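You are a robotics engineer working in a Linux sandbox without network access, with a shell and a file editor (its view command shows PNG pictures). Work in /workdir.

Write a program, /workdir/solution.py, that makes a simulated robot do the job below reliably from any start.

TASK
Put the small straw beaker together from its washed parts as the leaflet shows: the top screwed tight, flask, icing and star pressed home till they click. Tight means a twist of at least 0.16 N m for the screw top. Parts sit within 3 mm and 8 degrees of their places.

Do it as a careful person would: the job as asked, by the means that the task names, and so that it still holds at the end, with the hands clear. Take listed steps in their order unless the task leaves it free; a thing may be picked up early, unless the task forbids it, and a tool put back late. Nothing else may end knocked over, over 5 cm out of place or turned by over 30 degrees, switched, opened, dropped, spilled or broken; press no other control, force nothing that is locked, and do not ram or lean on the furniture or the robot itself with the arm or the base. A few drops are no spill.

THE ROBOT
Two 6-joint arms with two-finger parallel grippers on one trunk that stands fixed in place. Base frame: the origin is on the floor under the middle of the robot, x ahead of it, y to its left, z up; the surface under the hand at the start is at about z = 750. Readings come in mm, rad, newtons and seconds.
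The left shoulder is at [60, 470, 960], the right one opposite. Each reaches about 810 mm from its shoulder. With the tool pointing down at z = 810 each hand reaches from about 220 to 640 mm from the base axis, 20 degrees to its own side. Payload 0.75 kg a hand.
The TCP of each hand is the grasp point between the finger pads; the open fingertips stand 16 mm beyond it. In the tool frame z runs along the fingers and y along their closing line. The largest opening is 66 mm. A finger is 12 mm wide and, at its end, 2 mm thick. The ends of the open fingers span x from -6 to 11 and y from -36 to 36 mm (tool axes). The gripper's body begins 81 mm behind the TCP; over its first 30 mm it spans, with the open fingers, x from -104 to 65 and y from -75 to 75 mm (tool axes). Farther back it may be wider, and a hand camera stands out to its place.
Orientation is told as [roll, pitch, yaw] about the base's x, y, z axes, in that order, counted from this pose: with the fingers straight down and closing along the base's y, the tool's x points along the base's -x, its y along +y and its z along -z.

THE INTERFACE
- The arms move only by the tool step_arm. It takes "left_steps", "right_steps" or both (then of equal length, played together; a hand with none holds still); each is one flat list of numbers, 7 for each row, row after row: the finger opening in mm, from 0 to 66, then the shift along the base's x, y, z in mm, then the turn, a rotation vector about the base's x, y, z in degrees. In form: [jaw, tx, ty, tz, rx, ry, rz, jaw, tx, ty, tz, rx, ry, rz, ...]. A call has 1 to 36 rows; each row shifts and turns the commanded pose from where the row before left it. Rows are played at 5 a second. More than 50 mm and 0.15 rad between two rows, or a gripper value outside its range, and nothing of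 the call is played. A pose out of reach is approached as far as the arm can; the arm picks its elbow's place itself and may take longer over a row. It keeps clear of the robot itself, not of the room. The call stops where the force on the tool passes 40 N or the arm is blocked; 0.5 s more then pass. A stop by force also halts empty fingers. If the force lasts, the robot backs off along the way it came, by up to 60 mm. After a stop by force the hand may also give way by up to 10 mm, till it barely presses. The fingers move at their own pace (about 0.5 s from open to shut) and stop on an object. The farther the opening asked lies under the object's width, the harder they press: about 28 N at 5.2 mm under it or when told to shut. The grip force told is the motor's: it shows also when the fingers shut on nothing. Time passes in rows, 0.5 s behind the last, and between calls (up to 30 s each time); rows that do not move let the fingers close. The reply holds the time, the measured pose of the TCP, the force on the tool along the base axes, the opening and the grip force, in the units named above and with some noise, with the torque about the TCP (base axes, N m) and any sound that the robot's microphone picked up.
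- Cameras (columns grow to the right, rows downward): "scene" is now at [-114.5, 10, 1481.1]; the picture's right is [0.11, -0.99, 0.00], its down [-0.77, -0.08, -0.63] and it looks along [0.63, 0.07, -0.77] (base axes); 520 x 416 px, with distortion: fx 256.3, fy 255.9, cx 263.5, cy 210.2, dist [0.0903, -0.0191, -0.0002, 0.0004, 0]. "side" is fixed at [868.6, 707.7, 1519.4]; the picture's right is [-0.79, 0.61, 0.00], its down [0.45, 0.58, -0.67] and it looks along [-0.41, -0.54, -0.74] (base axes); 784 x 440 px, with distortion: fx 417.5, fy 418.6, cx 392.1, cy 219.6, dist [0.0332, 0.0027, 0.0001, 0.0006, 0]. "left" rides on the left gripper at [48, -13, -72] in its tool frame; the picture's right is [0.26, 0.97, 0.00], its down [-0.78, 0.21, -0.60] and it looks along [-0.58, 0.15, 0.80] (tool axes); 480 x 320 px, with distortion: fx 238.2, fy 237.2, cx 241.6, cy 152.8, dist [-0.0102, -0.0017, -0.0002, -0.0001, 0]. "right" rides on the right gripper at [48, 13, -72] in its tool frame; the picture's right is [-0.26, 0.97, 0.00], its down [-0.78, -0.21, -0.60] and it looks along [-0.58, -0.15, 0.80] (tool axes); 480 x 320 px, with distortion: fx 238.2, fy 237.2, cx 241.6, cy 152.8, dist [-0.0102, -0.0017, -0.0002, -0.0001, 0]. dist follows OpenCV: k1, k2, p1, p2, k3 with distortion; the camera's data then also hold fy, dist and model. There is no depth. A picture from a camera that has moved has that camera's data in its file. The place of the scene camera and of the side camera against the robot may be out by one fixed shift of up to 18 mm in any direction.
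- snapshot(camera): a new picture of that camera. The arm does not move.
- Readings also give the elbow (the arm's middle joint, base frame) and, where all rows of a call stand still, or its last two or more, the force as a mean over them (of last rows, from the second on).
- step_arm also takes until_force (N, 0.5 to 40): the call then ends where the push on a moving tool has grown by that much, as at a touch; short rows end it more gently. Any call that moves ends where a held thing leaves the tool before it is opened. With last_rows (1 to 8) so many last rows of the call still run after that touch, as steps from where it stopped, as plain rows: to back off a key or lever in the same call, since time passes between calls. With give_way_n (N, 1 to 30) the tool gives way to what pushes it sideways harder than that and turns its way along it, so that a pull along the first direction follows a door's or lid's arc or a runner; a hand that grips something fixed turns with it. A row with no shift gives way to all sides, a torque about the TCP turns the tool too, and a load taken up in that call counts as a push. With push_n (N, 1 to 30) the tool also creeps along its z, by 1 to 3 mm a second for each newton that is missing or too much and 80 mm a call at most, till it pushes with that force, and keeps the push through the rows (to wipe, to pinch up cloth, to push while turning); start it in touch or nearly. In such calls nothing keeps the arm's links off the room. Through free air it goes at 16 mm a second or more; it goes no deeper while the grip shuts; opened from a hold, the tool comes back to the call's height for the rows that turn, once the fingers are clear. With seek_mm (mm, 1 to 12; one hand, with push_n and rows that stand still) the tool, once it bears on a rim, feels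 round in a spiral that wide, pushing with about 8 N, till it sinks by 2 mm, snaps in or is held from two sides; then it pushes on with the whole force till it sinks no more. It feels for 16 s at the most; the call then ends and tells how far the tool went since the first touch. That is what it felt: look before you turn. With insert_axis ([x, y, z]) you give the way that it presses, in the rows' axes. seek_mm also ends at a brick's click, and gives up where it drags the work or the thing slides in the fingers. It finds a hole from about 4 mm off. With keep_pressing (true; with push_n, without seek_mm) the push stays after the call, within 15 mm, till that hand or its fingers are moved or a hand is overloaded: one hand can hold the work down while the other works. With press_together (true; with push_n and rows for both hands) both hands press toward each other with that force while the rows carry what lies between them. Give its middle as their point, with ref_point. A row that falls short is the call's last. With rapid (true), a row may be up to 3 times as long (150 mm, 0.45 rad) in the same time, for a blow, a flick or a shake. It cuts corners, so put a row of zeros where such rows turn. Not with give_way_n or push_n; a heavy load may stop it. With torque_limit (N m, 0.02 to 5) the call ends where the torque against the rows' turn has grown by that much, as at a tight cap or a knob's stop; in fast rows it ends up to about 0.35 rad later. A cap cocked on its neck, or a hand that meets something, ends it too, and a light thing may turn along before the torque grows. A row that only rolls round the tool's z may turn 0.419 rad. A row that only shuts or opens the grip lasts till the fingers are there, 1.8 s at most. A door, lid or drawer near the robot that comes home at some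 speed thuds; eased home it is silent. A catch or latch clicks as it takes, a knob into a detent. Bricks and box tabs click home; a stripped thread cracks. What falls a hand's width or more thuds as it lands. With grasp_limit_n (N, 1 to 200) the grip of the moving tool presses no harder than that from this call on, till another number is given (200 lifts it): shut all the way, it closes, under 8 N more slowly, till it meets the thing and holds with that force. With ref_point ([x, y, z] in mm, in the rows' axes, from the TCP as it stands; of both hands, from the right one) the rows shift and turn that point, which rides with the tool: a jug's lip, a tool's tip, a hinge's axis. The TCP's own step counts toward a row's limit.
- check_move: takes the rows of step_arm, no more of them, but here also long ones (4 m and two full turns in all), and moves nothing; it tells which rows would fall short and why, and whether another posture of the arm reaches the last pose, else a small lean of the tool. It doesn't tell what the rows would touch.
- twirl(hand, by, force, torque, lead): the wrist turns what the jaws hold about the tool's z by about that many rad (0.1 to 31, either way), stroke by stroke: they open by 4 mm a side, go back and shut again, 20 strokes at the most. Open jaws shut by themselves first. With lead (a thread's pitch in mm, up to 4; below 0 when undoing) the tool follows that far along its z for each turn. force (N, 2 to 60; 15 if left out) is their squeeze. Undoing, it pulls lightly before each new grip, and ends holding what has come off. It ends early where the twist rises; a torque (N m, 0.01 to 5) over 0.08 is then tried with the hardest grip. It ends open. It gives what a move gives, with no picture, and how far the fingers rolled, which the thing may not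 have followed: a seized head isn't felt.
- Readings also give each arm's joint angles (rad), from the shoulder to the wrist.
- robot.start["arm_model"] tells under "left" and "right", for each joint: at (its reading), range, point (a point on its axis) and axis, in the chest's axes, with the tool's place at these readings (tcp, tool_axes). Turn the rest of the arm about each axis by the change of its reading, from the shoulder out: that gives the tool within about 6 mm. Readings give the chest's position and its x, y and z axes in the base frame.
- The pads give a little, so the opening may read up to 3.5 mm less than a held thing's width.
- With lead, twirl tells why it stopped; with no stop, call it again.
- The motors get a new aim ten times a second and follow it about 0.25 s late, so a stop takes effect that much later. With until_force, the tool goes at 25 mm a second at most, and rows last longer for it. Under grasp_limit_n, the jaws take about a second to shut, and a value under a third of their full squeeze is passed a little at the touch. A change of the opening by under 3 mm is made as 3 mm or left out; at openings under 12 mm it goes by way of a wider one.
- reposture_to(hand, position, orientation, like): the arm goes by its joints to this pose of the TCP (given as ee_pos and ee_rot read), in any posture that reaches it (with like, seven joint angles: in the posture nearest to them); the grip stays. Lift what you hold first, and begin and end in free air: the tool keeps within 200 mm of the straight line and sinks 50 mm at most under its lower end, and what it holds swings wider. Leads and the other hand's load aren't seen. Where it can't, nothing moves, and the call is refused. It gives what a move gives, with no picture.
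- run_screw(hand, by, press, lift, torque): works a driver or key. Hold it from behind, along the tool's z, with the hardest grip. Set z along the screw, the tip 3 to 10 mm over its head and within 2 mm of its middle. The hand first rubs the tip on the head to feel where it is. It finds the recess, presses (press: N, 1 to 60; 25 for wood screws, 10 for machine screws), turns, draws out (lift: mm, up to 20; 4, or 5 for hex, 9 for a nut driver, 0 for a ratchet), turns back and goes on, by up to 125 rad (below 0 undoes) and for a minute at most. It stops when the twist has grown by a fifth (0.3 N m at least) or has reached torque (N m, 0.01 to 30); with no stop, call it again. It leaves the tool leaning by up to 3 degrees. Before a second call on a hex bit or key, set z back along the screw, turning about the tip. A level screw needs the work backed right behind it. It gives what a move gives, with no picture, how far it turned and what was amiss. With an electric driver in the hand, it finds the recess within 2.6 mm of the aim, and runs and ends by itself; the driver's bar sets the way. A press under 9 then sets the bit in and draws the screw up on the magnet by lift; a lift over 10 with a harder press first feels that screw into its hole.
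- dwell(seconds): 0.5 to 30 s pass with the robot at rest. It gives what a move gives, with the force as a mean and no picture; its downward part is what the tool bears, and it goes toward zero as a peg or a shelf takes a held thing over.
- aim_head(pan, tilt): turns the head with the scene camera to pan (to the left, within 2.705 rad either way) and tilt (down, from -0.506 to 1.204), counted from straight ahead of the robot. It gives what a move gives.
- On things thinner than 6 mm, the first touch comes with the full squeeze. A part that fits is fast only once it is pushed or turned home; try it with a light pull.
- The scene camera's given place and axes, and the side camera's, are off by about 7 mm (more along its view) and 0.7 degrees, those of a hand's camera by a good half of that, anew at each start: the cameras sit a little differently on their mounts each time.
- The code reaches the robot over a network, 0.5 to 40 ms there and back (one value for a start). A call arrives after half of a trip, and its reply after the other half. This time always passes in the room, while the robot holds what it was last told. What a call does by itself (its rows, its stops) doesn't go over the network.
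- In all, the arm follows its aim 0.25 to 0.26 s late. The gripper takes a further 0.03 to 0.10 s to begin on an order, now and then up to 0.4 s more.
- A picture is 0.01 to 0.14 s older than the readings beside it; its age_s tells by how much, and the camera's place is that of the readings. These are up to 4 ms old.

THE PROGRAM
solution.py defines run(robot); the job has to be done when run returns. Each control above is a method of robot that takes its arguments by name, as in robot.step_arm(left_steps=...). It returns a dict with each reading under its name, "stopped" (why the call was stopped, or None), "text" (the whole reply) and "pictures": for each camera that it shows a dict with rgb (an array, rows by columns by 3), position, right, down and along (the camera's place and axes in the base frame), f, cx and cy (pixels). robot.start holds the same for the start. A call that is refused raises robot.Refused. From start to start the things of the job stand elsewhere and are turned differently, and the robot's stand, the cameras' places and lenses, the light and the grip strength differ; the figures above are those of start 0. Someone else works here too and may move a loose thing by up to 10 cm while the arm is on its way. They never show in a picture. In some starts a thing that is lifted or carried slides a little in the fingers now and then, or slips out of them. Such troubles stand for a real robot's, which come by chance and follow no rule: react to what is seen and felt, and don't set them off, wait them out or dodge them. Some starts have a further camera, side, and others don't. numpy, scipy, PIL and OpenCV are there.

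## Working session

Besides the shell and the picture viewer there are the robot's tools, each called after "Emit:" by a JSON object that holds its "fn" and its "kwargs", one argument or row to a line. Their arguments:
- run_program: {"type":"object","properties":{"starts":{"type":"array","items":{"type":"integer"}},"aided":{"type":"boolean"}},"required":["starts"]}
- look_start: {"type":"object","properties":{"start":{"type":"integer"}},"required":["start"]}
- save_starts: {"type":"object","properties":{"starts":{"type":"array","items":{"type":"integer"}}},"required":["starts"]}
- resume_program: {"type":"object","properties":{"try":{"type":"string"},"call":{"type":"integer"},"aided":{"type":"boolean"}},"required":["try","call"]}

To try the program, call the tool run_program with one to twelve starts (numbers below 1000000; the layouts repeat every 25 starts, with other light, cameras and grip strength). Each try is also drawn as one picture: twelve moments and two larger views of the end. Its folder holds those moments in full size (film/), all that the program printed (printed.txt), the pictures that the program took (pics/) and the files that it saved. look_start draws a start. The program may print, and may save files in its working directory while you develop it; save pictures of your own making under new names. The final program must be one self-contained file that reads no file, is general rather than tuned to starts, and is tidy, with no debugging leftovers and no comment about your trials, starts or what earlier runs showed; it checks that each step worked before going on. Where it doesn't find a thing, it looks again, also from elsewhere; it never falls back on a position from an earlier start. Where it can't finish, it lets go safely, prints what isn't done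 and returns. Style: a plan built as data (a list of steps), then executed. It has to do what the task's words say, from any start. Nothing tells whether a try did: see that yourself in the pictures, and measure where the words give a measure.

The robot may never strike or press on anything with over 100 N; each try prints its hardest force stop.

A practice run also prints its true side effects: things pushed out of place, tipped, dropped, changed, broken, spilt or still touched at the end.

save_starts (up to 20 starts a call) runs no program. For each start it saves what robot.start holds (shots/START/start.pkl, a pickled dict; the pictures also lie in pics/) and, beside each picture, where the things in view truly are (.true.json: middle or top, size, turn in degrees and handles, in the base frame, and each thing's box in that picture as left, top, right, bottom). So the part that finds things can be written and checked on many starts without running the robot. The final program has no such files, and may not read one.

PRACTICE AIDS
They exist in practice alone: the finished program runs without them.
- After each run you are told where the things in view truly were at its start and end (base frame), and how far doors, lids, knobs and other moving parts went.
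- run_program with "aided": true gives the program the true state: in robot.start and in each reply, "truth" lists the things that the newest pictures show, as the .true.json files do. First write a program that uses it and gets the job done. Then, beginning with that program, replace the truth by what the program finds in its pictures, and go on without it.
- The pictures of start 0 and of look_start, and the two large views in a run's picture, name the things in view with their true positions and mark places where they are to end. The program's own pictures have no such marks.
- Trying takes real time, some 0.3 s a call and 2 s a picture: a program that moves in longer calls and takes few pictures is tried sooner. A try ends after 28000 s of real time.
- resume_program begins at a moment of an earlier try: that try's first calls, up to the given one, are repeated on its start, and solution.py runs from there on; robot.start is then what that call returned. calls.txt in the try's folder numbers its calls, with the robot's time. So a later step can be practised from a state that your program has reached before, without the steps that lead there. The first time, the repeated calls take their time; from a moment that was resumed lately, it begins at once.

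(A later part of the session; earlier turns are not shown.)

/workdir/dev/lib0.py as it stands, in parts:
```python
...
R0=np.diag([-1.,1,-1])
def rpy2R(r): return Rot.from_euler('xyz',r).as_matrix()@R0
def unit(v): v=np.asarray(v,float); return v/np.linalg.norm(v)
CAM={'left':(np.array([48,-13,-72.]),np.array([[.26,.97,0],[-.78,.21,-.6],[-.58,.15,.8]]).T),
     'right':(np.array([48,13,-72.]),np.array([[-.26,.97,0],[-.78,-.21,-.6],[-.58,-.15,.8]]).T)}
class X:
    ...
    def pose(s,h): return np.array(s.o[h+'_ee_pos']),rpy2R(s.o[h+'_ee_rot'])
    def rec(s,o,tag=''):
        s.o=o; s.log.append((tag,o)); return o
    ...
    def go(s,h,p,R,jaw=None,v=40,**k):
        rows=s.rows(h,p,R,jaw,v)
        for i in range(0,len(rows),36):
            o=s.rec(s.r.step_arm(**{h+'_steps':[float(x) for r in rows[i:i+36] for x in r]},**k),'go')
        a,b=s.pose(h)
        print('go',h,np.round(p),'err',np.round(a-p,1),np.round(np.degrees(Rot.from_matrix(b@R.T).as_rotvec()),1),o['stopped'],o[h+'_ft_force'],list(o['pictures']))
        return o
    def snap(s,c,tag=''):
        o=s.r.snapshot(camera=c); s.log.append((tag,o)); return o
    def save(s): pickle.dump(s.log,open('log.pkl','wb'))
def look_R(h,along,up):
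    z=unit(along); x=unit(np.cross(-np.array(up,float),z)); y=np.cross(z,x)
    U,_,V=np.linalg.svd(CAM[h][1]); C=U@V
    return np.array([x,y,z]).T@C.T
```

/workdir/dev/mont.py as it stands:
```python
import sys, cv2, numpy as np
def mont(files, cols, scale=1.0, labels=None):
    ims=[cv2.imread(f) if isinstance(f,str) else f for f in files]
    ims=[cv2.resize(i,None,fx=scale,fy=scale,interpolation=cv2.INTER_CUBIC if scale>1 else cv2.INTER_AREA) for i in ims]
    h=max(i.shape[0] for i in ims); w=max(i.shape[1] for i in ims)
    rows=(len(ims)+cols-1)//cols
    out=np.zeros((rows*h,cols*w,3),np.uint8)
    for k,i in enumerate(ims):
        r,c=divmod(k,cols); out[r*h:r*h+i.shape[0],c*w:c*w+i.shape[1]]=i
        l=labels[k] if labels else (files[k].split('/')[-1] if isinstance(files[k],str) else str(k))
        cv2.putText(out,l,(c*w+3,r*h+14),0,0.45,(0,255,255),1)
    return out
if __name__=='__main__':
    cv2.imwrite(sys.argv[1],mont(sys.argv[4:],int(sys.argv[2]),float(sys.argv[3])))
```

View /workdir/runs/003_start1/film.png

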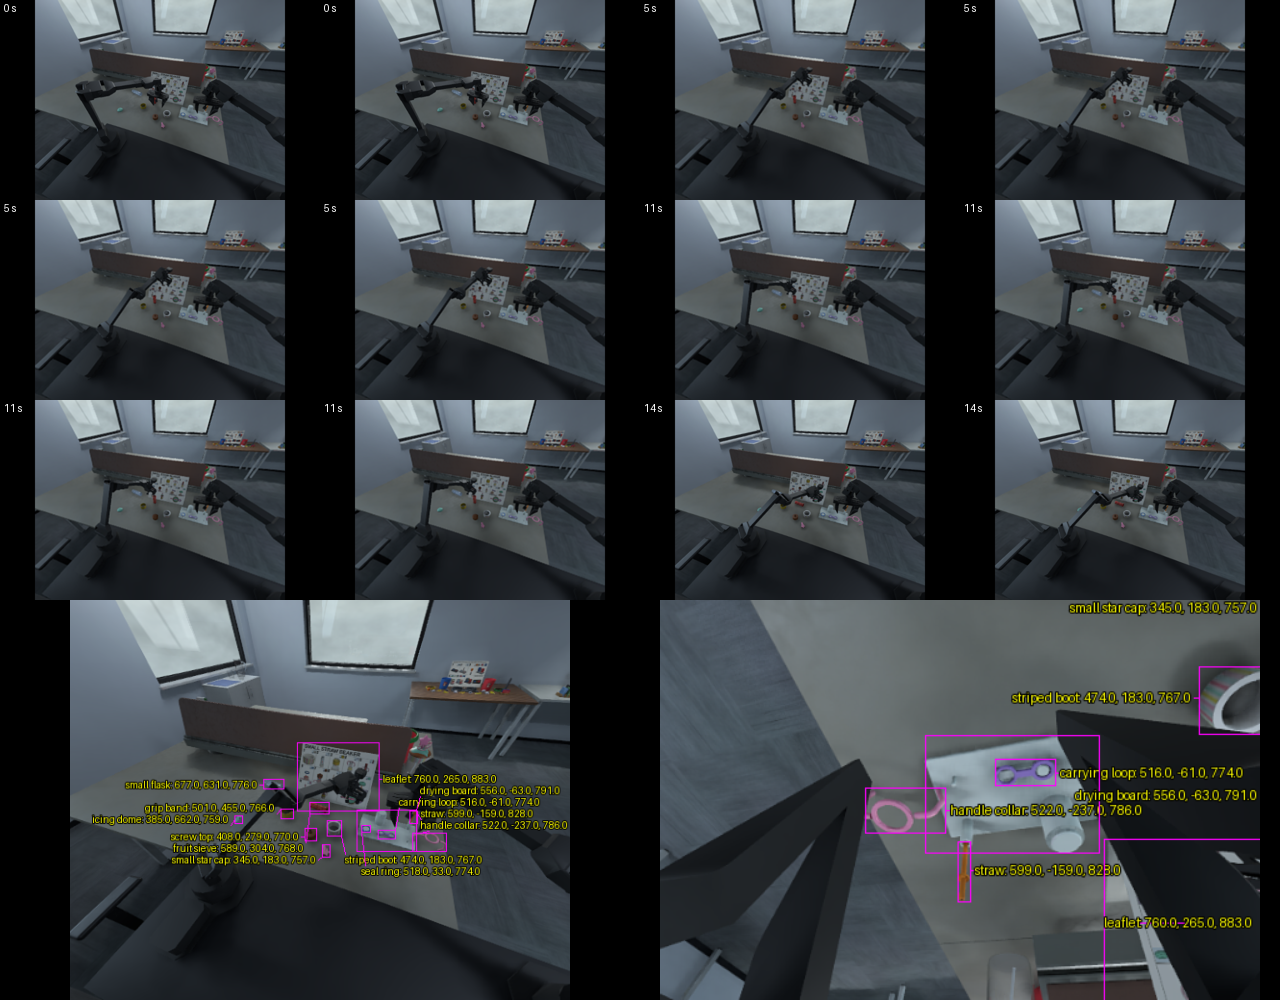

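```bash
cd /workdir; cat > dev/kin0.py <<'E'
import numpy as np, pickle
from scipy.spatial.transform import Rotation as Rot
def fk_model(m,q):
    R=np.eye(3); t=np.zeros(3); pts=[]; axs=[]
    for i in range(7):
        a=np.array(m['axis'][i]); p=np.array(m['point'][i])
        pts.append(R@p+t); axs.append(R@a)
        if np.linalg.norm(a)<.5: continue
        Ri=Rot.from_rotvec(a/np.linalg.norm(a)*(q[i]-m['at'][i])).as_matrix()
        t=t+R@(p-Ri@p); R=R@Ri
    return R@np.array(m['tcp'])+t+[0,0,960],R@np.array(m['tool_axes']).T,pts,axs
E
python3 - <<'E'
import sys; sys.path.insert(0,'dev')
from kin0 import *; from lib0 import *
np.set_printoptions(precision=2,suppress=True,linewidth=150)
for s in (0,1,7):
  d=pickle.load(open(f'shots/{s}/start.pkl','rb'))
  for h in ('left','right'):
    p,R,pts,axs=fk_model(d['arm_model'][h],np.zeros(7))
    print(s,h,p,R.round(3).tolist()); print(np.array(pts).tolist() if 0 else np.array(pts).round(1).tolist()); print(np.array(axs).round(3).tolist())
L=pickle.load(open('runs/003_start1/log.pkl','rb'))
d=pickle.load(open(f'shots/1/start.pkl','rb'))
for tag,o in L:
    if tag=='go':
        p,R,_,_=fk_model(d['arm_model']['left'],o['left_joint angles'])
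        print(p-o['left_ee_pos'],np.degrees(Rot.from_matrix(R@rpy2R(o['left_ee_rot']).T).as_rotvec()))
for s in range(8):
  d=pickle.load(open(f'shots/{s}/start.pkl','rb'))
  for h in ('left','right'):
    P=d['pictures'][h]; R=rpy2R(d[h+'_ee_rot'])
    print(s,h,R.T@(P['position']-d[h+'_ee_pos']),(R.T@P['along']*100),(R.T@P['right']*100),P['f'],P['fy'],P['cx'],P['cy'],P['dist']*100,P['rgb'].shape, d['pictures']['scene']['f'],d['pictures']['scene']['position'])
E
```

```text
0 left [ 119.6   469.94 1759.8 ] [[1.0, 0.001, -0.001], [-0.001, 1.0, 0.0], [0.001, 0.0, 1.0]]
[[60.0, 470.0, -48.0], [60.0, 470.0, 0.0], [60.0, 470.0, 0.0], [119.6, 470.0, 300.1], [119.6, 470.0, 500.1], [119.6, 470.0, 600.1], [119.6, 470.0, 704.8]]
[[0.0, 0.0, -1.0], [-0.0, 1.0, 0.0], [0.0, 0.0, 0.0], [-0.0, 1.0, 0.0], [0.0, 0.0, -1.0], [0.0, 1.0, 0.0], [-0.0, -0.0, -1.0]]
0 right [ 119.49 -470.04 1759.79] [[1.0, -0.001, -0.001], [0.001, 1.0, 0.0], [0.001, 0.0, 1.0]]
[[60.0, -470.0, -48.1], [60.0, -470.0, 0.0], [60.0, -470.0, 0.0], [119.5, -470.0, 300.0], [119.5, -470.0, 500.1], [119.6, -470.0, 600.1], [119.6, -470.0, 704.8]]
[[0.0, 0.0, 1.0], [-0.0, 1.0, 0.0], [0.0, 0.0, 0.0], [-0.0, 1.0, 0.0], [-0.0, 0.0, 1.0], [-0.0, 1.0, -0.0], [0.0, 0.0, 1.0]]
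1 left [ 119.52  470.02 1759.75] [[1.0, 0.001, -0.001], [-0.001, 1.0, 0.0], [0.001, -0.0, 1.0]]
[[60.0, 470.0, -48.0], [60.0, 470.0, 0.0], [60.0, 470.0, 0.0], [119.6, 470.0, 300.0], [119.6, 470.0, 500.0], [119.6, 470.0, 600.0], [119.6, 470.0, 704.7]]
[[0.0, 0.0, -1.0], [-0.0, 1.0, 0.0], [0.0, 0.0, 0.0], [-0.0, 1.0, -0.0], [0.0, -0.0, -1.0], [-0.0, 1.0, -0.0], [0.0, -0.0, -1.0]]
1 right [ 119.54 -470.01 1759.67] [[1.0, -0.001, -0.001], [0.001, 1.0, -0.0], [0.001, -0.0, 1.0]]
[[60.0, -470.0, -48.1], [60.0, -470.0, -0.0], [60.0, -470.0, -0.0], [119.6, -470.0, 300.0], [119.5, -470.0, 500.0], [119.6, -470.0, 599.9], [119.6, -470.0, 704.7]]
[[0.0, 0.0, 1.0], [0.0, 1.0, 0.0], [0.0, 0.0, 0.0], [0.0, 1.0, -0.0], [0.0, -0.0, 1.0], [-0.0, 1.0, -0.0], [0.0, -0.0, 1.0]]
7 left [ 119.39  470.02 1759.68] [[1.0, 0.001, -0.001], [-0.001, 1.0, -0.0], [0.001, 0.0, 1.0]]
[[60.0, 470.0, -48.0], [60.0, 470.0, 0.0], [60.0, 470.0, 0.0], [119.6, 470.0, 300.0], [119.5, 470.0, 499.9], [119.5, 470.0, 599.9], [119.5, 470.0, 704.7]]
[[0.0, 0.0, -1.0], [0.0, 1.0, 0.0], [0.0, 0.0, 0.0], [0.0, 1.0, 0.0], [0.0, 0.0, -1.0], [0.0, 1.0, 0.0], [0.0, 0.0, -1.0]]
7 right [ 119.45 -469.96 1759.78] [[1.0, -0.001, -0.001], [0.001, 1.0, -0.0], [0.001, -0.0, 1.0]]
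[[60.0, -470.0, -48.1], [60.0, -470.0, 0.0], [60.0, -470.0, 0.0], [119.6, -470.0, 300.0], [119.6, -470.0, 499.9], [119.5, -470.0, 600.0], [119.6, -470.0, 704.9]]
[[0.0, 0.0, 1.0], [0.0, 1.0, 0.0], [0.0, 0.0, 0.0], [0.0, 1.0, -0.0], [0.0, -0.0, 1.0], [-0.0, 1.0, 0.0], [0.0, -0.0, 1.0]]
[-0.06 -0.47  0.63] [-0.09 -0.11 -0.07]
[ 0.35 -0.18  0.18] [-0.02 -0.18  0.07]
[0.22 0.24 0.48] [-0.01 -0.03  0.03]
[ 0.37  0.27 -0.02] [-0.03 -0.04 -0.02]
[ 0.25  0.26 -0.69] [-0.04  0.09  0.03]
[-0.06 -0.7   0.67] [-0.1   0.03 -0.02]
[-0.11  0.51  0.31] [ 0.1  -0.02  0.06]
[ 0.17 -0.82  0.66] [-0.01 -0.05 -0.08]
[ 0.23 -0.24  0.09] [-0.11 -0.04  0.01]
[0.29 0.48 0.58] [ 0.06 -0.07 -0.03]
0 left [ 47.98 -13.15 -72.74] [-57.61  15.22  80.32] [25.63 96.66  0.07] 238.2 237.2 241.6 152.8 [-1.02 -0.17 -0.02 -0.01  0.  ] (320, 480, 3) 256.3 [-114.5   10.  1481.1]
0 right [ 47.1   13.42 -72.43] [-57.59 -15.34  80.3 ] [-25.55  96.68   0.14] 238.2 237.2 241.6 152.8 [-1.02 -0.17 -0.02 -0.01  0.  ] (320, 480, 3) 256.3 [-114.5   10.  1481.1]
1 left [ 48.02 -13.15 -72.91] [-57.62  15.2   80.32] [25.61 96.67  0.09] 238.2 237.2 241.6 152.8 [-1.02 -0.17 -0.02 -0.01  0.  ] (320, 480, 3) 200.6 [-110.5   33.9 1494.5]
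1 right [ 47.3   12.23 -72.57] [-57.63 -15.19  80.3 ] [-25.48  96.7    0.  ] 238.2 237.2 241.6 152.8 [-1.02 -0.17 -0.02 -0.01  0.  ] (320, 480, 3) 200.6 [-110.5   33.9 1494.5]
2 left [ 48.19 -13.36 -72.57] [-57.68  15.25  80.25] [25.53 96.68 -0.03] 238.2 237.2 241.6 152.8 [-1.02 -0.17 -0.02 -0.01  0.  ] (320, 480, 3) 247.1 [-112.2   13.6 1484.6]
2 right [ 47.12  12.25 -72.29] [-57.68 -15.21  80.26] [-25.6   96.66  -0.08] 238.2 237.2 241.6 152.8 [-1.02 -0.17 -0.02 -0.01  0.  ] (320, 480, 3) 247.1 [-112.2   13.6 1484.6]
3 left [ 47.93 -13.3  -72.87] [-57.66  15.06  80.31] [25.52 96.68  0.19] 238.2 237.2 241.6 152.8 [-1.02 -0.17 -0.02 -0.01  0.  ] (320, 480, 3) 191.0 [-129.     0.7 1465.3]
3 right [ 46.67  12.81 -72.28] [-57.71 -15.41  80.2 ] [-25.58  96.67   0.17] 238.2 237.2 241.6 152.8 [-1.02 -0.17 -0.02 -0.01  0.  ] (320, 480, 3) 191.0 [-129.     0.7 1465.3]
4 left [ 49.4  -13.69 -71.97] [-57.56  15.16  80.35] [25.51 96.7   0.03] 238.2 237.2 241.6 152.8 [-1.02 -0.17 -0.02 -0.01  0.  ] (320, 480, 3) 258.3 [-123.8   26.3 1474.5]
4 right [ 47.24  12.01 -72.33] [-57.61 -15.3   80.3 ] [-25.67  96.65   0.01] 238.2 237.2 241.6 152.8 [-1.02 -0.17 -0.02 -0.01  0.  ] (320, 480, 3) 258.3 [-123.8   26.3 1474.5]
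5 left [ 48.28 -13.4  -73.07] [-57.67  15.34  80.23] [25.66 96.65 -0.03] 238.2 237.2 241.6 152.8 [-1.02 -0.17 -0.02 -0.01  0.  ] (320, 480, 3) 229.3 [-103.2   11.9 1498.4]
5 right [ 47.41  12.29 -72.27] [-57.64 -15.15  80.3 ] [-25.54  96.68  -0.09] 238.2 237.2 241.6 152.8 [-1.02 -0.17 -0.02 -0.01  0.  ] (320, 480, 3) 229.3 [-103.2   11.9 1498.4]
6 left [ 48.62 -12.91 -72.98] [-57.67  15.35  80.24] [25.56 96.68 -0.1 ] 238.2 237.2 241.6 152.8 [-1.02 -0.17 -0.02 -0.01  0.  ] (320, 480, 3) 203.7 [-104.    -1.3 1495.7]
6 right [ 49.11  12.03 -72.44] [-57.69 -15.34  80.22] [-25.77  96.61  -0.06] 238.2 237.2 241.6 152.8 [-1.02 -0.17 -0.02 -0.01  0.  ] (320, 480, 3) 203.7 [-104.    -1.3 1495.7]
7 left [ 48.37 -12.37 -72.92] [-57.7   15.3   80.23] [25.46 96.7  -0.13] 238.2 237.2 241.6 152.8 [-1.02 -0.17 -0.02 -0.01  0.  ] (320, 480, 3) 191.8 [-111.    -8.6 1485.5]
7 right [ 49.82  12.61 -72.33] [-57.67 -15.28  80.25] [-25.78  96.61  -0.13] 238.2 237.2 241.6 152.8 [-1.02 -0.17 -0.02 -0.01  0.  ] (320, 480, 3) 191.8 [-111.    -8.6 1485.5]
```

```bash
cd /workdir; cat >> dev/lib0.py <<'E'
def Rz(a): c,s=np.cos(a),np.sin(a); return np.array([[c,-s,0],[s,c,0],[0,0,1.]])
def Ry(a): c,s=np.cos(a),np.sin(a); return np.array([[c,0,s],[0,1,0],[-s,0,c]])
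def Rx(a): c,s=np.cos(a),np.sin(a); return np.array([[1,0,0],[0,c,-s],[0,s,c]])
SG={'left':-1,'right':1}
SH={'left':np.array([60,470,960.]),'right':np.array([60,-470,960.])}
LO=np.array([-3.054,-1.815,0.035,-3.054,-1.8326,-3.054]); HI=np.array([3.054,1.2217,3.1067,3.054,2.199,3.054])
def fk(h,q):
    s=SG[h]; R=Rz(s*q[0])@Ry(q[1]); p=SH[h]+R@[59.55,0,300]; R=R@Ry(q[2]); p=p+R@[0,0,300]
    R=R@Rz(s*q[3])@Ry(q[4])@Rz(s*q[5]); return p+R@[0,0,199.8],R
def ik(h,p,R):
    s=SG[h]; w=np.array(p)-R[:,2]*199.8-SH[h]; r=np.hypot(w[0],w[1]); a=np.arctan2(w[1],w[0]); d=np.linalg.norm(w)
    L1=np.hypot(59.55,300); b=np.arctan2(59.55,300)
    c=(d*d-L1*L1-9e4)/(2*L1*300)
    if abs(c)>1: return None
    e=np.arccos(c); q1=np.arctan2(r,w[2])-np.arctan2(300*np.sin(e),L1+300*c)-b; q2=e+b
    M=(Rz(a)@Ry(q1+q2)).T@R
    q4=np.arccos(np.clip(M[2,2],-1,1)); q3=np.arctan2(M[1,2],M[0,2]); q5=np.arctan2(M[2,1],-M[2,0])
    q=np.array([s*a,q1,q2,s*q3,q4,s*q5])
    return q if np.all(q>LO+.03) and np.all(q<HI-.03) and e>0.15 else None
def toolR(yaw,pitch=0): return Rz(np.radians(yaw))@Ry(-np.radians(pitch))@R0
def azim(h,p): return np.degrees(np.arctan2(p[1]-SH[h][1],p[0]-SH[h][0]))
def T(o,n): return [t for t in o['truth'] if n in t['name']][0]
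E
cat dev/lib0.py - > solution.py <<'E'
def run(robot):
    x=X(robot)
    for h,names in (('left',['boot','screw top','sieve','flask','icing','band']),('right',['collar','star','seal','loop','straw'])):
        for n in names:
            t=T(robot.start,n); c=np.array(t['centre']); top=t['foot_top_z'][1]
            if n=='straw': c[2]+=30
            a=azim(h,c)
            for el,dist,da in ((80,135,0),(50,150,0),(28,190,10)):
                if n in('sieve','straw'): dist+=35
                e=np.radians(el); aa=np.radians(a+da)
                al=np.array([np.cos(e)*np.cos(aa),np.cos(e)*np.sin(aa),-np.sin(e)])
                e2=e-np.radians(12)
                al2=np.array([np.cos(e2)*np.cos(aa),np.cos(e2)*np.sin(aa),-np.sin(e2)])
                R=look_R(h,al2,-np.array([np.cos(aa)*np.sin(e),np.sin(aa)*np.sin(e),np.cos(e)]))
                p=c-al*dist-R@CAM[h][0]
                if ik(h,p,R) is None or p[2]<785: print('skip',n,el,p); continue
                if el==80:
                    p0,R1=x.pose(h)
                    x.go(h,[p0[0],p0[1],950],R1); x.go(h,[p[0],p[1],950],toolR(a))
                x.go(h,p,R); x.snap(h,f'{n} {el}')
        p0,R1=x.pose(h)
        x.go(h,[p0[0],p0[1],970],R1)
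        x.go(h,[330,SH[h][1],1000],toolR(0))
    x.save()
E
python3 - <<'E'
import sys; sys.path.insert(0,'dev')
from lib0 import *
q=np.array([0.468, 0.356, 1.438, -0.216, 0.977, 0.295]); p,R=fk('left',q); print(p,ik('left',p,R))
E
```

```text
[545.58063724 264.33010492 971.54469145] [ 0.468  0.356  1.438 -0.216  0.977  0.295]
```

Emit:
{"fn": "run_program", "kwargs": {
  "starts": [0],
  "aided": true
}}

```text
start 0: the program ran to its end; ended at 66 s after 72 calls; force stops 0; side effects: none; picture: runs/005_start0/film.png
truly, at the start (base frame, mm): striped boot middle [393.0, 200.0, 767.0], turned -32.0 degrees; grip band middle [623.0, 553.0, 766.0], turned 165.0 degrees; handle collar middle [380.0, -79.0, 782.0], turned 105.0 degrees; fruit sieve middle [532.0, 298.0, 801.0], turned 67.0 degrees; seal ring middle [523.0, -30.0, 774.0], turned -95.0 degrees; straw middle [592.0, -226.0, 828.0], turned -95.0 degrees; carrying loop middle [515.0, -123.0, 774.0], turned -95.0 degrees; small flask middle [431.0, 482.0, 776.0], turned -87.0 degrees; screw top middle [542.0, 65.0, 770.0], turned 173.0 degrees; icing dome middle [528.0, 497.0, 759.0], turned -134.0 degrees; small star cap middle [374.0, -298.0, 757.0], turned 24.0 degrees; drying board middle [555.0, -128.0, 791.0], turned -95.0 degrees
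truly, at the end (base frame, mm): striped boot middle [393.0, 200.0, 767.0], turned -32.0 degrees; grip band middle [623.0, 553.0, 766.0], turned 165.0 degrees; handle collar middle [380.0, -79.0, 782.0], turned 105.0 degrees; fruit sieve middle [532.0, 298.0, 801.0], turned 67.0 degrees; seal ring middle [523.0, -30.0, 774.0], turned -95.0 degrees; straw middle [592.0, -226.0, 828.0], turned -95.0 degrees; carrying loop middle [515.0, -123.0, 774.0], turned -95.0 degrees; small flask middle [431.0, 482.0, 776.0], turned -87.0 degrees; screw top middle [542.0, 65.0, 770.0], turned 173.0 degrees; icing dome middle [528.0, 497.0, 759.0], turned -134.0 degrees; small star cap middle [374.0, -298.0, 757.0], turned 24.0 degrees
4, -1.4] []
go left [534. 498. 810.] err [-3.1 -0.   0.4] [-0.3  0.2  0.7] None [-3.8, -0.1, 0.6] []
go left [499. 496. 818.] err [ 1.9  2.1 -5.9] [-0.   1.1  0.2] None [2.2, -0.1, -1.5] []
go left [446. 478. 821.] err [0.2 3.5 5.2] [ 0.2 -0.6  0.6] None [1.8, -0.5, -0.8] []
skip band 80 [629.24562321 554.2859072  816.67937066]
go left [594. 549. 825.] err [-3.8 -6.2  1.4] [-0.  -0.3 -0.6] None [-2.9, -0.7, 0.7] []
go left [543. 527. 828.] err [ 3.9  4.1 -7.1] [-0.   0.6  0.5] None [2.1, 0.4, -2.4] []
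go left [546. 531. 970.] err [-0.6  0.2 -7.5] [ 0.3  0.5 -0.5] None [0.5, 0.4, -1.2] []
go left [ 330.  470. 1000.] err [ 4.1  0.  16.2] [ 0.2 -1.6  0.6] None [1.8, -0.4, 0.2] []
go right [ 324. -142.  950.] err [ 0.4 -0.4  6.6] [ 0.5 -0.3 -0.1] None [-0.5, 0.8, 0.9] []
go right [384. -74. 950.] err [-5.1 -0.5 -8. ] [-0.9  1.2 -0. ] None [-3.5, -3.4, -0.5] []
go right [384. -74. 833.] err [-0.4 -0.6  1.4] [0.5 0.2 0. ] None [-3.3, -3.6, -0.3] []
go right [ 362. -102.  841.] err [ 0.6  0.2 -5.3] [-0.7  0.5  0.2] None [2.8, 2.5, -1.6] []
go right [ 339. -153.  844.] err [0.8 2.6 4.2] [ 0.6 -0.   0.4] None [2.7, 2.8, -0.5] []
go right [ 340. -150.  950.] err [-2.  -4.5 -7.2] [-0.4  0.7 -0.4] None [0.3, 0.4, -1.3] []
go right [ 380. -295.  950.] err [1.5 3.6 9. ] [-0.4 -1.6  0.7] None [-1.5, -0.4, 0.6] []
go right [ 380. -295.  808.] err [-3.5 -2.1  2.1] [-0.1  0.2 -0.7] None [-2.8, -1.3, 0.0] []
go right [ 348. -312.  816.] err [ 5.1  1.1 -1.2] [-0.4  0.4  0.1] None [1.8, 1.2, -0.9] []
go right [ 308. -351.  819.] err [26.2 24.2 -1.1] [-6.9 10.4 -4.7] None [2.0, 1.2, -1.0] []
skip seal 80 [527.86373119 -25.87622921 824.67937066]
go right [502. -51. 833.] err [-3.  -8.4 -7.3] [-0.3  0.  -1. ] None [-4.0, -3.5, -0.1] []
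go right [473. -98. 836.] err [-0.1  6.9 -5.9] [-0.6  0.6  0.8] None [2.9, 1.9, -1.5] []
skip loop 80 [ 520.28129994 -119.42659301  824.67937066]
go right [ 492. -141.  833.] err [-2.  -2.6  9.8] [ 0.1 -1.2 -0. ] None [-3.2, -1.8, -0.5] []
go right [ 458. -185.  836.] err [ 3.   4.  -5.3] [-0.1  0.6  0.7] None [1.7, 1.9, -1.0] []
skip straw 80 [ 592.41301485 -226.20799988  943.14764201]
go right [ 545. -248.  943.] err [-3.1 -2.1  2.5] [-0.2 -0.8 -0.4] None [-2.6, -1.5, 0.4] []
go right [ 497. -292.  936.] err [ 4.9  1.7 -1.2] [ 0.1  0.8 -0.1] None [3.8, 0.5, -1.0] []
go right [ 502. -290.  970.] err [-4.2 -1.2 -6.7] [0.  0.6 0.2] None [-0.5, -0.1, -1.1] []
go right [ 330. -470. 1000.] err [ 5.2  3.1 15.9] [-1.3 -1.2  0.7] None [0.9, -0.5, 0.9] []
```

```bash
cd /workdir; ls runs
```

```text
003_start1
004_start3
005_start0
```

```bash
cd /workdir; python3 - <<'E'
import sys; sys.path.insert(0,'dev')
from mont import *
import pickle
L=pickle.load(open('runs/005_start0/log.pkl','rb'))
ims=[];lab=[]
for tag,o in L:
    if o['pictures']:
        p=list(o['pictures'].values())[0]; im=p['rgb'][::-1,::-1,::-1]
        ims.append(np.ascontiguousarray(im[70:,90:400])); lab.append(tag)
print(lab)
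cv2.imwrite('view/a.png',mont(ims[:16],4,1.6,lab[:16]))
cv2.imwrite('view/b.png',mont(ims[16:],4,1.6,lab[16:]))
E
```

```text
['boot 80', 'boot 50', 'boot 28', 'screw top 50', 'screw top 28', 'sieve 80', 'sieve 50', 'sieve 28', 'flask 80', 'flask 50', 'flask 28', 'icing 80', 'icing 50', 'icing 28', 'band 50', 'band 28', 'collar 80', 'collar 50', 'collar 28', 'star 80', 'star 50', 'star 28', 'seal 50', 'seal 28', 'loop 50', 'loop 28', 'straw 50', 'straw 28']
```

View /workdir/view/a.png

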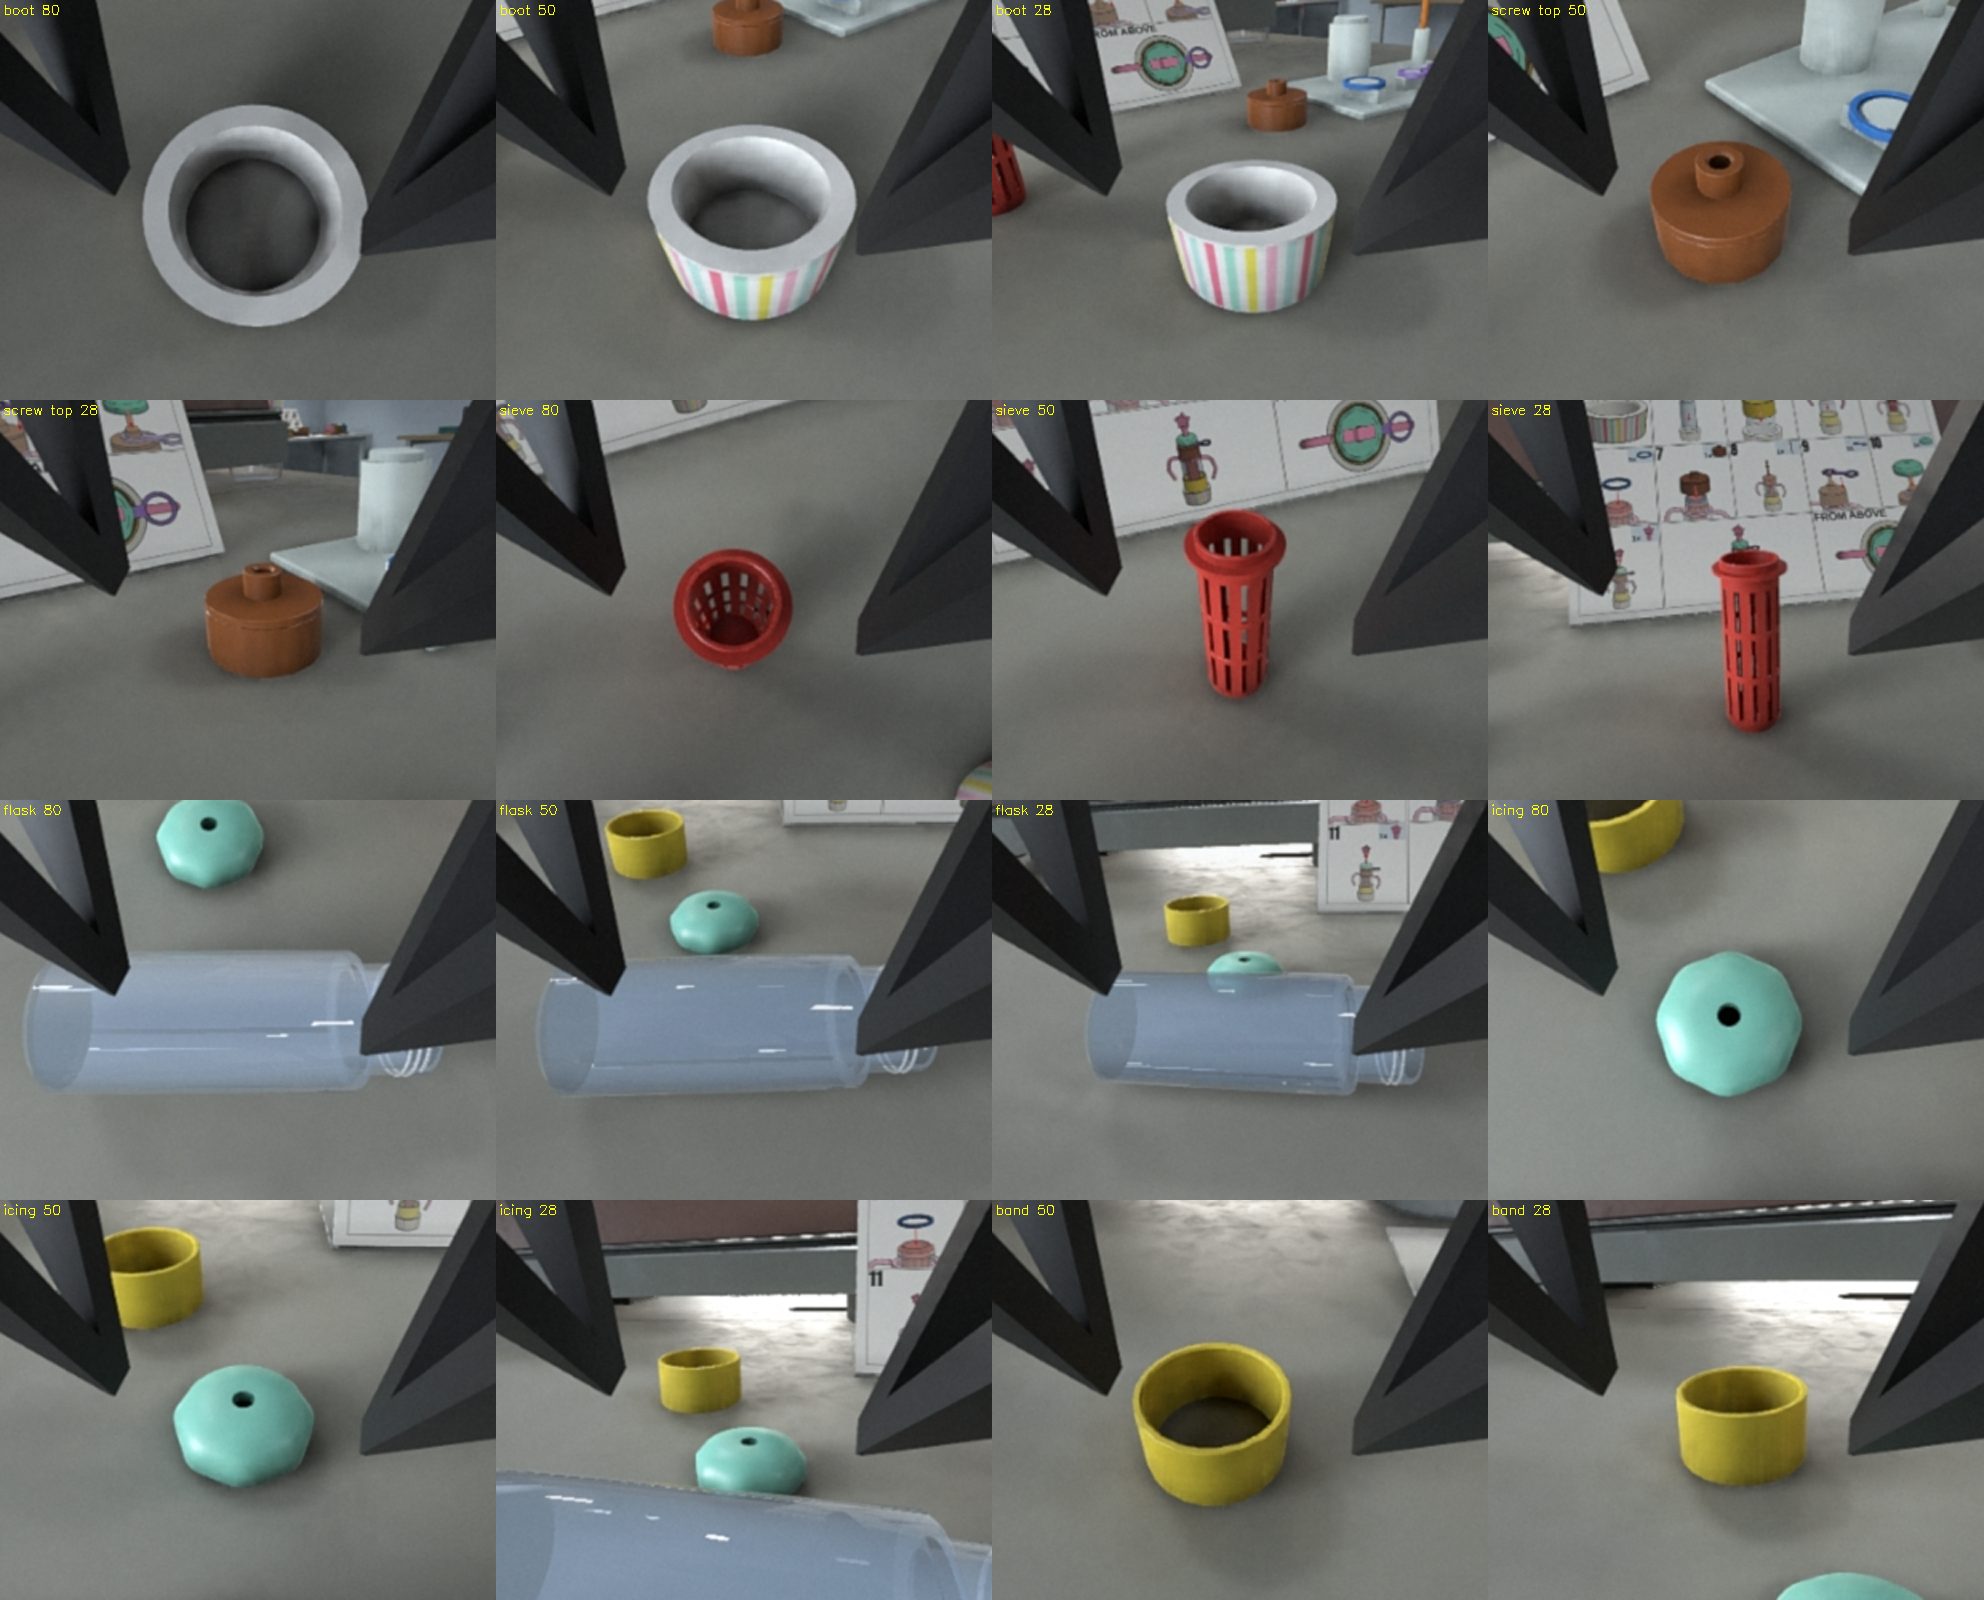

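View /workdir/view/b.png

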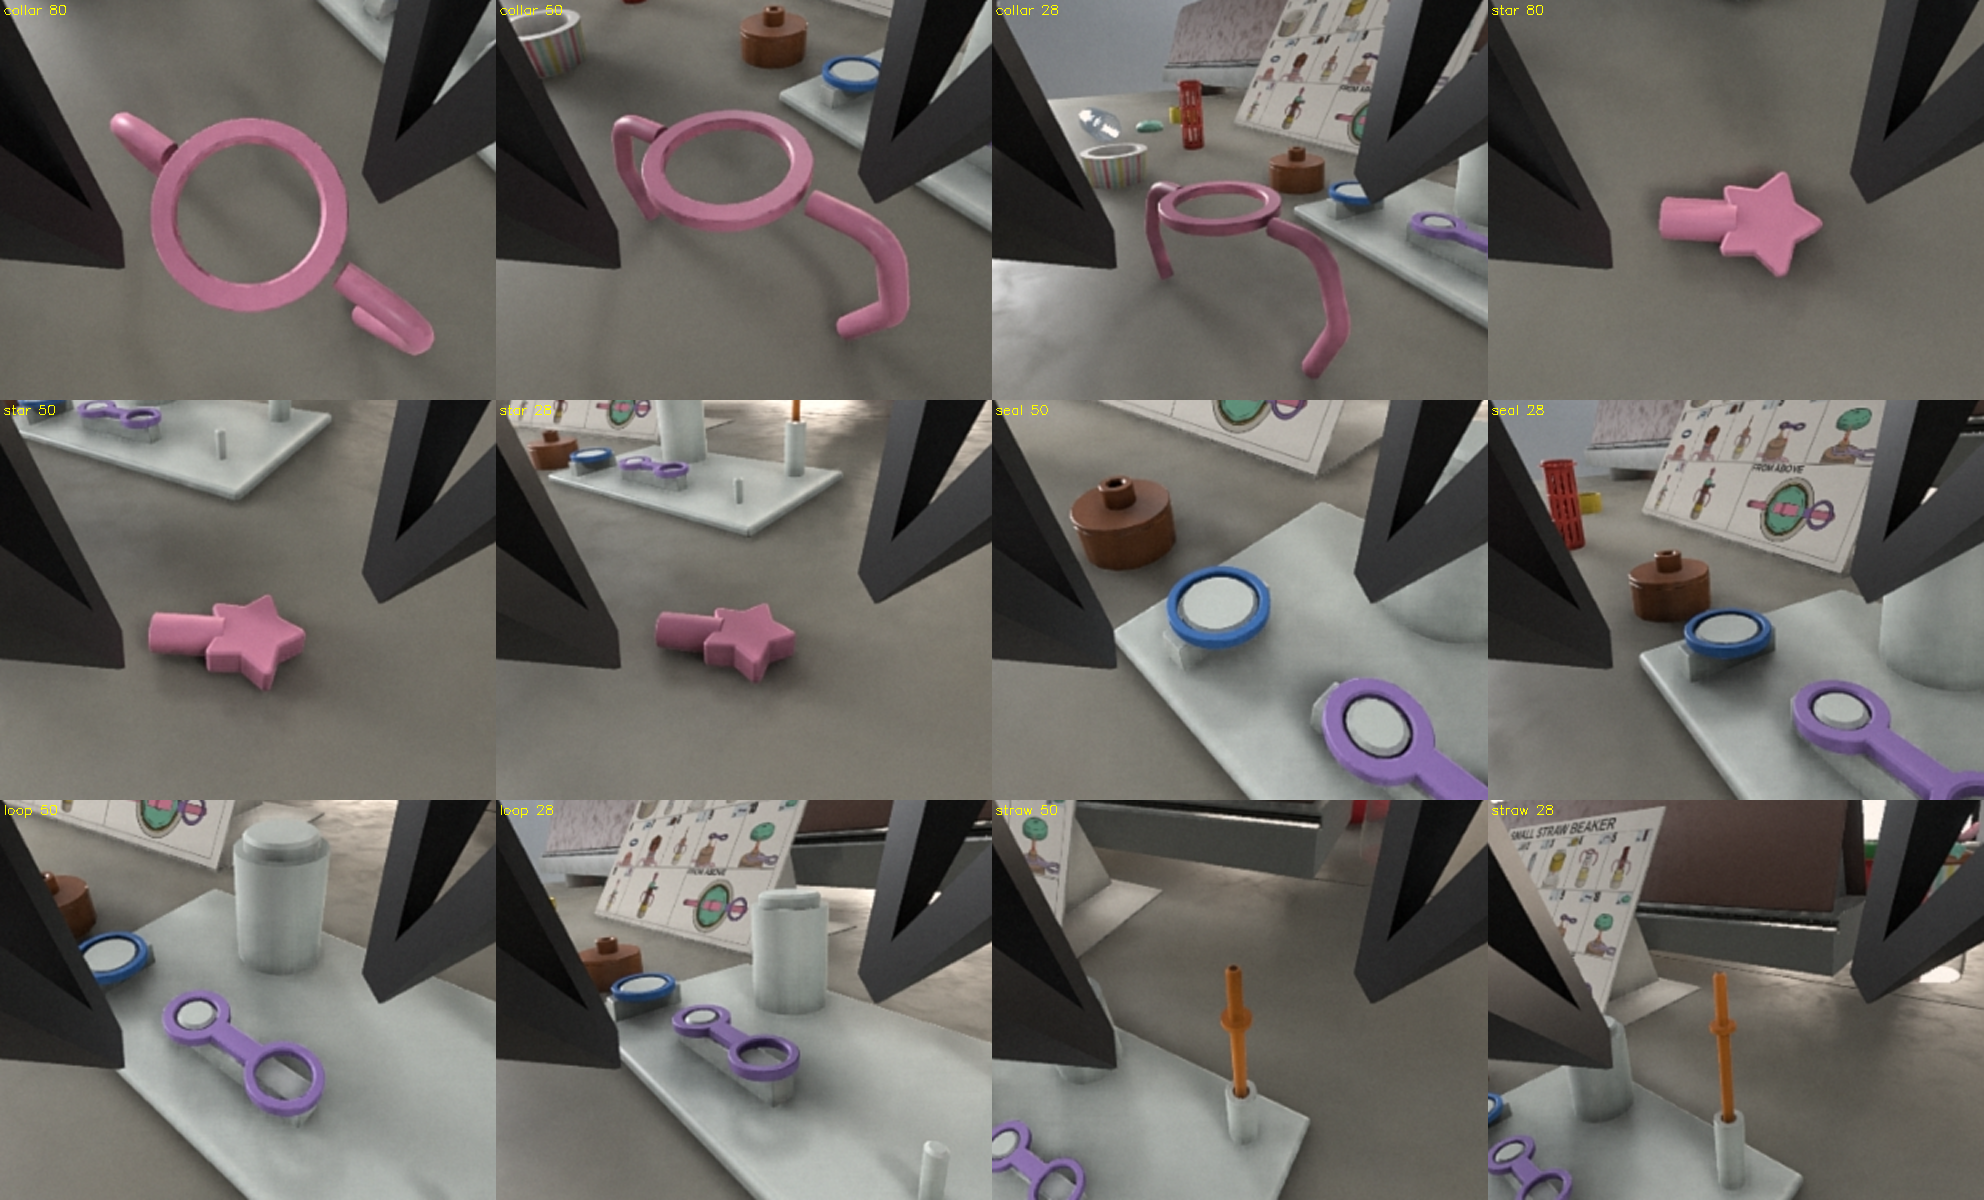

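```bash
cd /workdir; cat >> dev/lib0.py <<'E'
class Y(X):
    """tracks the commanded pose"""
    def __init__(s,robot):
        super().__init__(robot); s.cmd={h:s.pose(h) for h in SH}
    def go(s,h,p,R,jaw=None,v=40,w=0.13,still=0,tag='go',**k):
        p0,Ra=s.cmd[h]
        if jaw is not None: s.jaw[h]=jaw
        rv=Rot.from_matrix(R@Ra.T).as_rotvec(); d=np.array(p)-p0
        n=int(max(1,np.ceil(np.linalg.norm(d)/v),np.ceil(np.linalg.norm(rv)/w)))
        rows=[[s.jaw[h],*(d/n),*np.degrees(rv/n)]]*n+[[s.jaw[h],0,0,0,0,0,0]]*still
        for i in range(0,len(rows),36):
            o=s.r.step_arm(**{h+'_steps':[float(x) for r in rows[i:i+36] for x in r]},**k)
        s.cmd[h]=(np.array(p,float),R); o['cmd']=dict(s.cmd); o['hand']=h
        s.rec(o,tag)
        if o['stopped'] or 'reach' in o['text']: print(len(s.log),tag,o['stopped'],[l for l in o['text'].split('\n') if 'reach' in l])
        return o
    def okpath(s,h,p,R):
        p0,Ra=s.cmd[h]; rv=Rot.from_matrix(R@Ra.T).as_rotvec()
        for u in np.linspace(0,1,15):
            q=ik(h,p0+(p-p0)*u,Rot.from_rotvec(rv*u).as_matrix()@Ra)
            if q is None or q[4]<0.35 or abs(q[3])>1.5 or q[1]<-.6: return False
        return True
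E
cat dev/lib0.py - > solution.py <<'E'
def run(robot):
    x=Y(robot); rng=np.random.default_rng(1); h='left'
    x.go('right',[330,-470,1020],toolR(0))
    t=T(robot.start,'flask'); c=np.array(t['centre']); a=azim(h,c)
    y=(t['yaw']-a+90)%180-90+a
    x.go(h,[c[0],c[1],950],toolR(y))
    x.go(h,[c[0],c[1],840],toolR(y)); x.snap(h,'pre')
    x.go(h,[c[0],c[1],776],toolR(y),v=15); x.snap(h,'at')
    x.go(h,[c[0],c[1],776],toolR(y),jaw=0,still=4); x.snap(h,'shut')
    x.go(h,[c[0],c[1],960],toolR(y)); x.snap(h,'up')
    n=0
    while n<110:
        p=rng.uniform([250,-50,940],[540,600,1060]); a=azim(h,p)
        R=toolR(a+rng.uniform(-50,50),rng.uniform(-10,70))@Rx(rng.uniform(-.3,.3))@Rz(rng.uniform(-1.6,1.6))
        if not x.okpath(h,p,R): continue
        n+=1; x.go(h,p,R,tag='big')
        if n%10==0:
            x.go(h,p,R,still=5,tag='still')
            d=unit(rng.normal(size=3))
            for k in [1.5]*8+[-1.5]*10: 
                p=p+d*k; x.go(h,p,R,tag='small')
    x.snap(h,'end')
    x.save()
E
```

```text
(no output)
```

Emit:
{"fn": "run_program", "kwargs": {
  "starts": [0,25,18],
  "aided": true
}}

```text
start 0: the program ran to its end; ended at 483 s after 330 calls; force stops 0; side effects: sip flask is still touched; picture: runs/006_start0/film.png
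truly, at the start (base frame, mm): striped boot middle [393.0, 200.0, 767.0], turned -32.0 degrees; grip band middle [623.0, 553.0, 766.0], turned 165.0 degrees; handle collar middle [380.0, -79.0, 782.0], turned 105.0 degrees; fruit sieve middle [532.0, 298.0, 801.0], turned 67.0 degrees; seal ring middle [523.0, -30.0, 774.0], turned -95.0 degrees; straw middle [592.0, -226.0, 828.0], turned -95.0 degrees; carrying loop middle [515.0, -123.0, 774.0], turned -95.0 degrees; small flask middle [431.0, 482.0, 776.0], turned -87.0 degrees; screw top middle [542.0, 65.0, 770.0], turned 173.0 degrees; icing dome middle [528.0, 497.0, 759.0], turned -134.0 degrees; small star cap middle [374.0, -298.0, 757.0], turned 24.0 degrees; drying board middle [555.0, -128.0, 791.0], turned -95.0 degrees
truly, at the end (base frame, mm): striped boot middle [393.0, 200.0, 767.0], turned -32.0 degrees; grip band middle [623.0, 553.0, 766.0], turned 165.0 degrees; handle collar middle [380.0, -79.0, 782.0], turned 105.0 degrees; fruit sieve middle [532.0, 298.0, 801.0], turned 67.0 degrees; seal ring middle [523.0, -30.0, 774.0], turned -95.0 degrees; straw middle [592.0, -226.0, 828.0], turned -95.0 degrees; carrying loop middle [515.0, -123.0, 774.0], turned -95.0 degrees; small flask middle [387.0, 464.0, 1009.0], turned 155.0 degrees; screw top middle [542.0, 65.0, 770.0], turned 173.0 degrees; icing dome middle [528.0, 497.0, 759.0], turned -134.0 degrees; small star cap middle [374.0, -298.0, 757.0], turned 24.0 degrees
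217 big None ['left hand out of reach, approached as far as the arm can: row 7 (row 7: the arm is stretched; short by 4.0 mm and 0.035 rad)']

start 25: the program ran to its end; ended at 492 s after 330 calls; force stops 0; side effects: sip flask is still touched; picture: runs/006_start25/film.png
truly, at the start (base frame, mm): striped boot middle [393.0, 200.0, 767.0], turned -32.0 degrees; grip band middle [623.0, 553.0, 766.0], turned 165.0 degrees; handle collar middle [380.0, -79.0, 782.0], turned 105.0 degrees; fruit sieve middle [532.0, 298.0, 801.0], turned 67.0 degrees; seal ring middle [523.0, -30.0, 774.0], turned -95.0 degrees; straw middle [592.0, -226.0, 828.0], turned -95.0 degrees; carrying loop middle [515.0, -123.0, 774.0], turned -95.0 degrees; small flask middle [431.0, 482.0, 776.0], turned -87.0 degrees; screw top middle [542.0, 65.0, 770.0], turned 173.0 degrees; icing dome middle [528.0, 497.0, 759.0], turned -134.0 degrees; small star cap middle [374.0, -298.0, 757.0], turned 24.0 degrees; drying board middle [555.0, -128.0, 791.0], turned -95.0 degrees
truly, at the end (base frame, mm): striped boot middle [393.0, 200.0, 767.0], turned -32.0 degrees; grip band middle [623.0, 553.0, 766.0], turned 165.0 degrees; handle collar middle [380.0, -79.0, 782.0], turned 105.0 degrees; fruit sieve middle [532.0, 298.0, 801.0], turned 67.0 degrees; seal ring middle [523.0, -30.0, 774.0], turned -95.0 degrees; straw middle [592.0, -226.0, 828.0], turned -95.0 degrees; carrying loop middle [515.0, -123.0, 774.0], turned -95.0 degrees; small flask middle [388.0, 464.0, 1008.0], turned 155.0 degrees; screw top middle [542.0, 65.0, 770.0], turned 173.0 degrees; icing dome middle [528.0, 497.0, 759.0], turned -134.0 degrees; small star cap middle [374.0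, -298.0, 757.0], turned 24.0 degrees
217 big None ['left hand out of reach, approached as far as the arm can: row 7 (row 7: the arm is stretched; short by 4.0 mm and 0.035 rad)']

start 18: the program ran to its end; ended at 489 s after 330 calls; force stops 0; side effects: sip flask is still touched; picture: runs/006_start18/film.png
truly, at the start (base frame, mm): striped boot middle [550.0, 150.0, 767.0], turned -148.0 degrees; grip band middle [574.0, 259.0, 766.0], turned -124.0 degrees; handle collar middle [692.0, -208.0, 782.0], turned 17.0 degrees; fruit sieve middle [472.0, 296.0, 801.0], turned -13.0 degrees; seal ring middle [513.0, -37.0, 774.0], turned -92.0 degrees; straw middle [591.0, -230.0, 828.0], turned -92.0 degrees; carrying loop middle [509.0, -131.0, 774.0], turned -92.0 degrees; small flask middle [357.0, 365.0, 776.0], turned -154.0 degrees; screw top middle [362.0, 213.0, 770.0], turned -85.0 degrees; icing dome middle [644.0, 398.0, 759.0], turned 39.0 degrees; small star cap middle [326.0, -119.0, 757.0], turned -37.0 degrees; drying board middle [549.0, -133.0, 791.0], turned -92.0 degrees
truly, at the end (base frame, mm): striped boot middle [550.0, 150.0, 767.0], turned -148.0 degrees; grip band middle [574.0, 259.0, 766.0], turned -124.0 degrees; handle collar middle [692.0, -208.0, 782.0], turned 17.0 degrees; fruit sieve middle [472.0, 296.0, 801.0], turned -13.0 degrees; seal ring middle [513.0, -37.0, 774.0], turned -92.0 degrees; straw middle [591.0, -230.0, 828.0], turned -92.0 degrees; carrying loop middle [509.0, -131.0, 774.0], turned -92.0 degrees; small flask middle [386.0, 465.0, 1010.0], turned 157.0 degrees; screw top middle [362.0, 213.0, 770.0], turned -85.0 degrees; icing dome middle [644.0, 398.0, 759.0],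 turned 39.0 degrees; small star cap middle [326.0, -119.0, 757.0], turned -37.0 degrees
217 big None ['left hand out of reach, approached as far as the arm can: row 7 (row 7: the arm is stretched; short by 4.0 mm and 0.035 rad)']
```

```bash
cd /workdir; ls runs
```

```text
003_start1
004_start3
005_start0
006_start0
006_start18
006_start25
```

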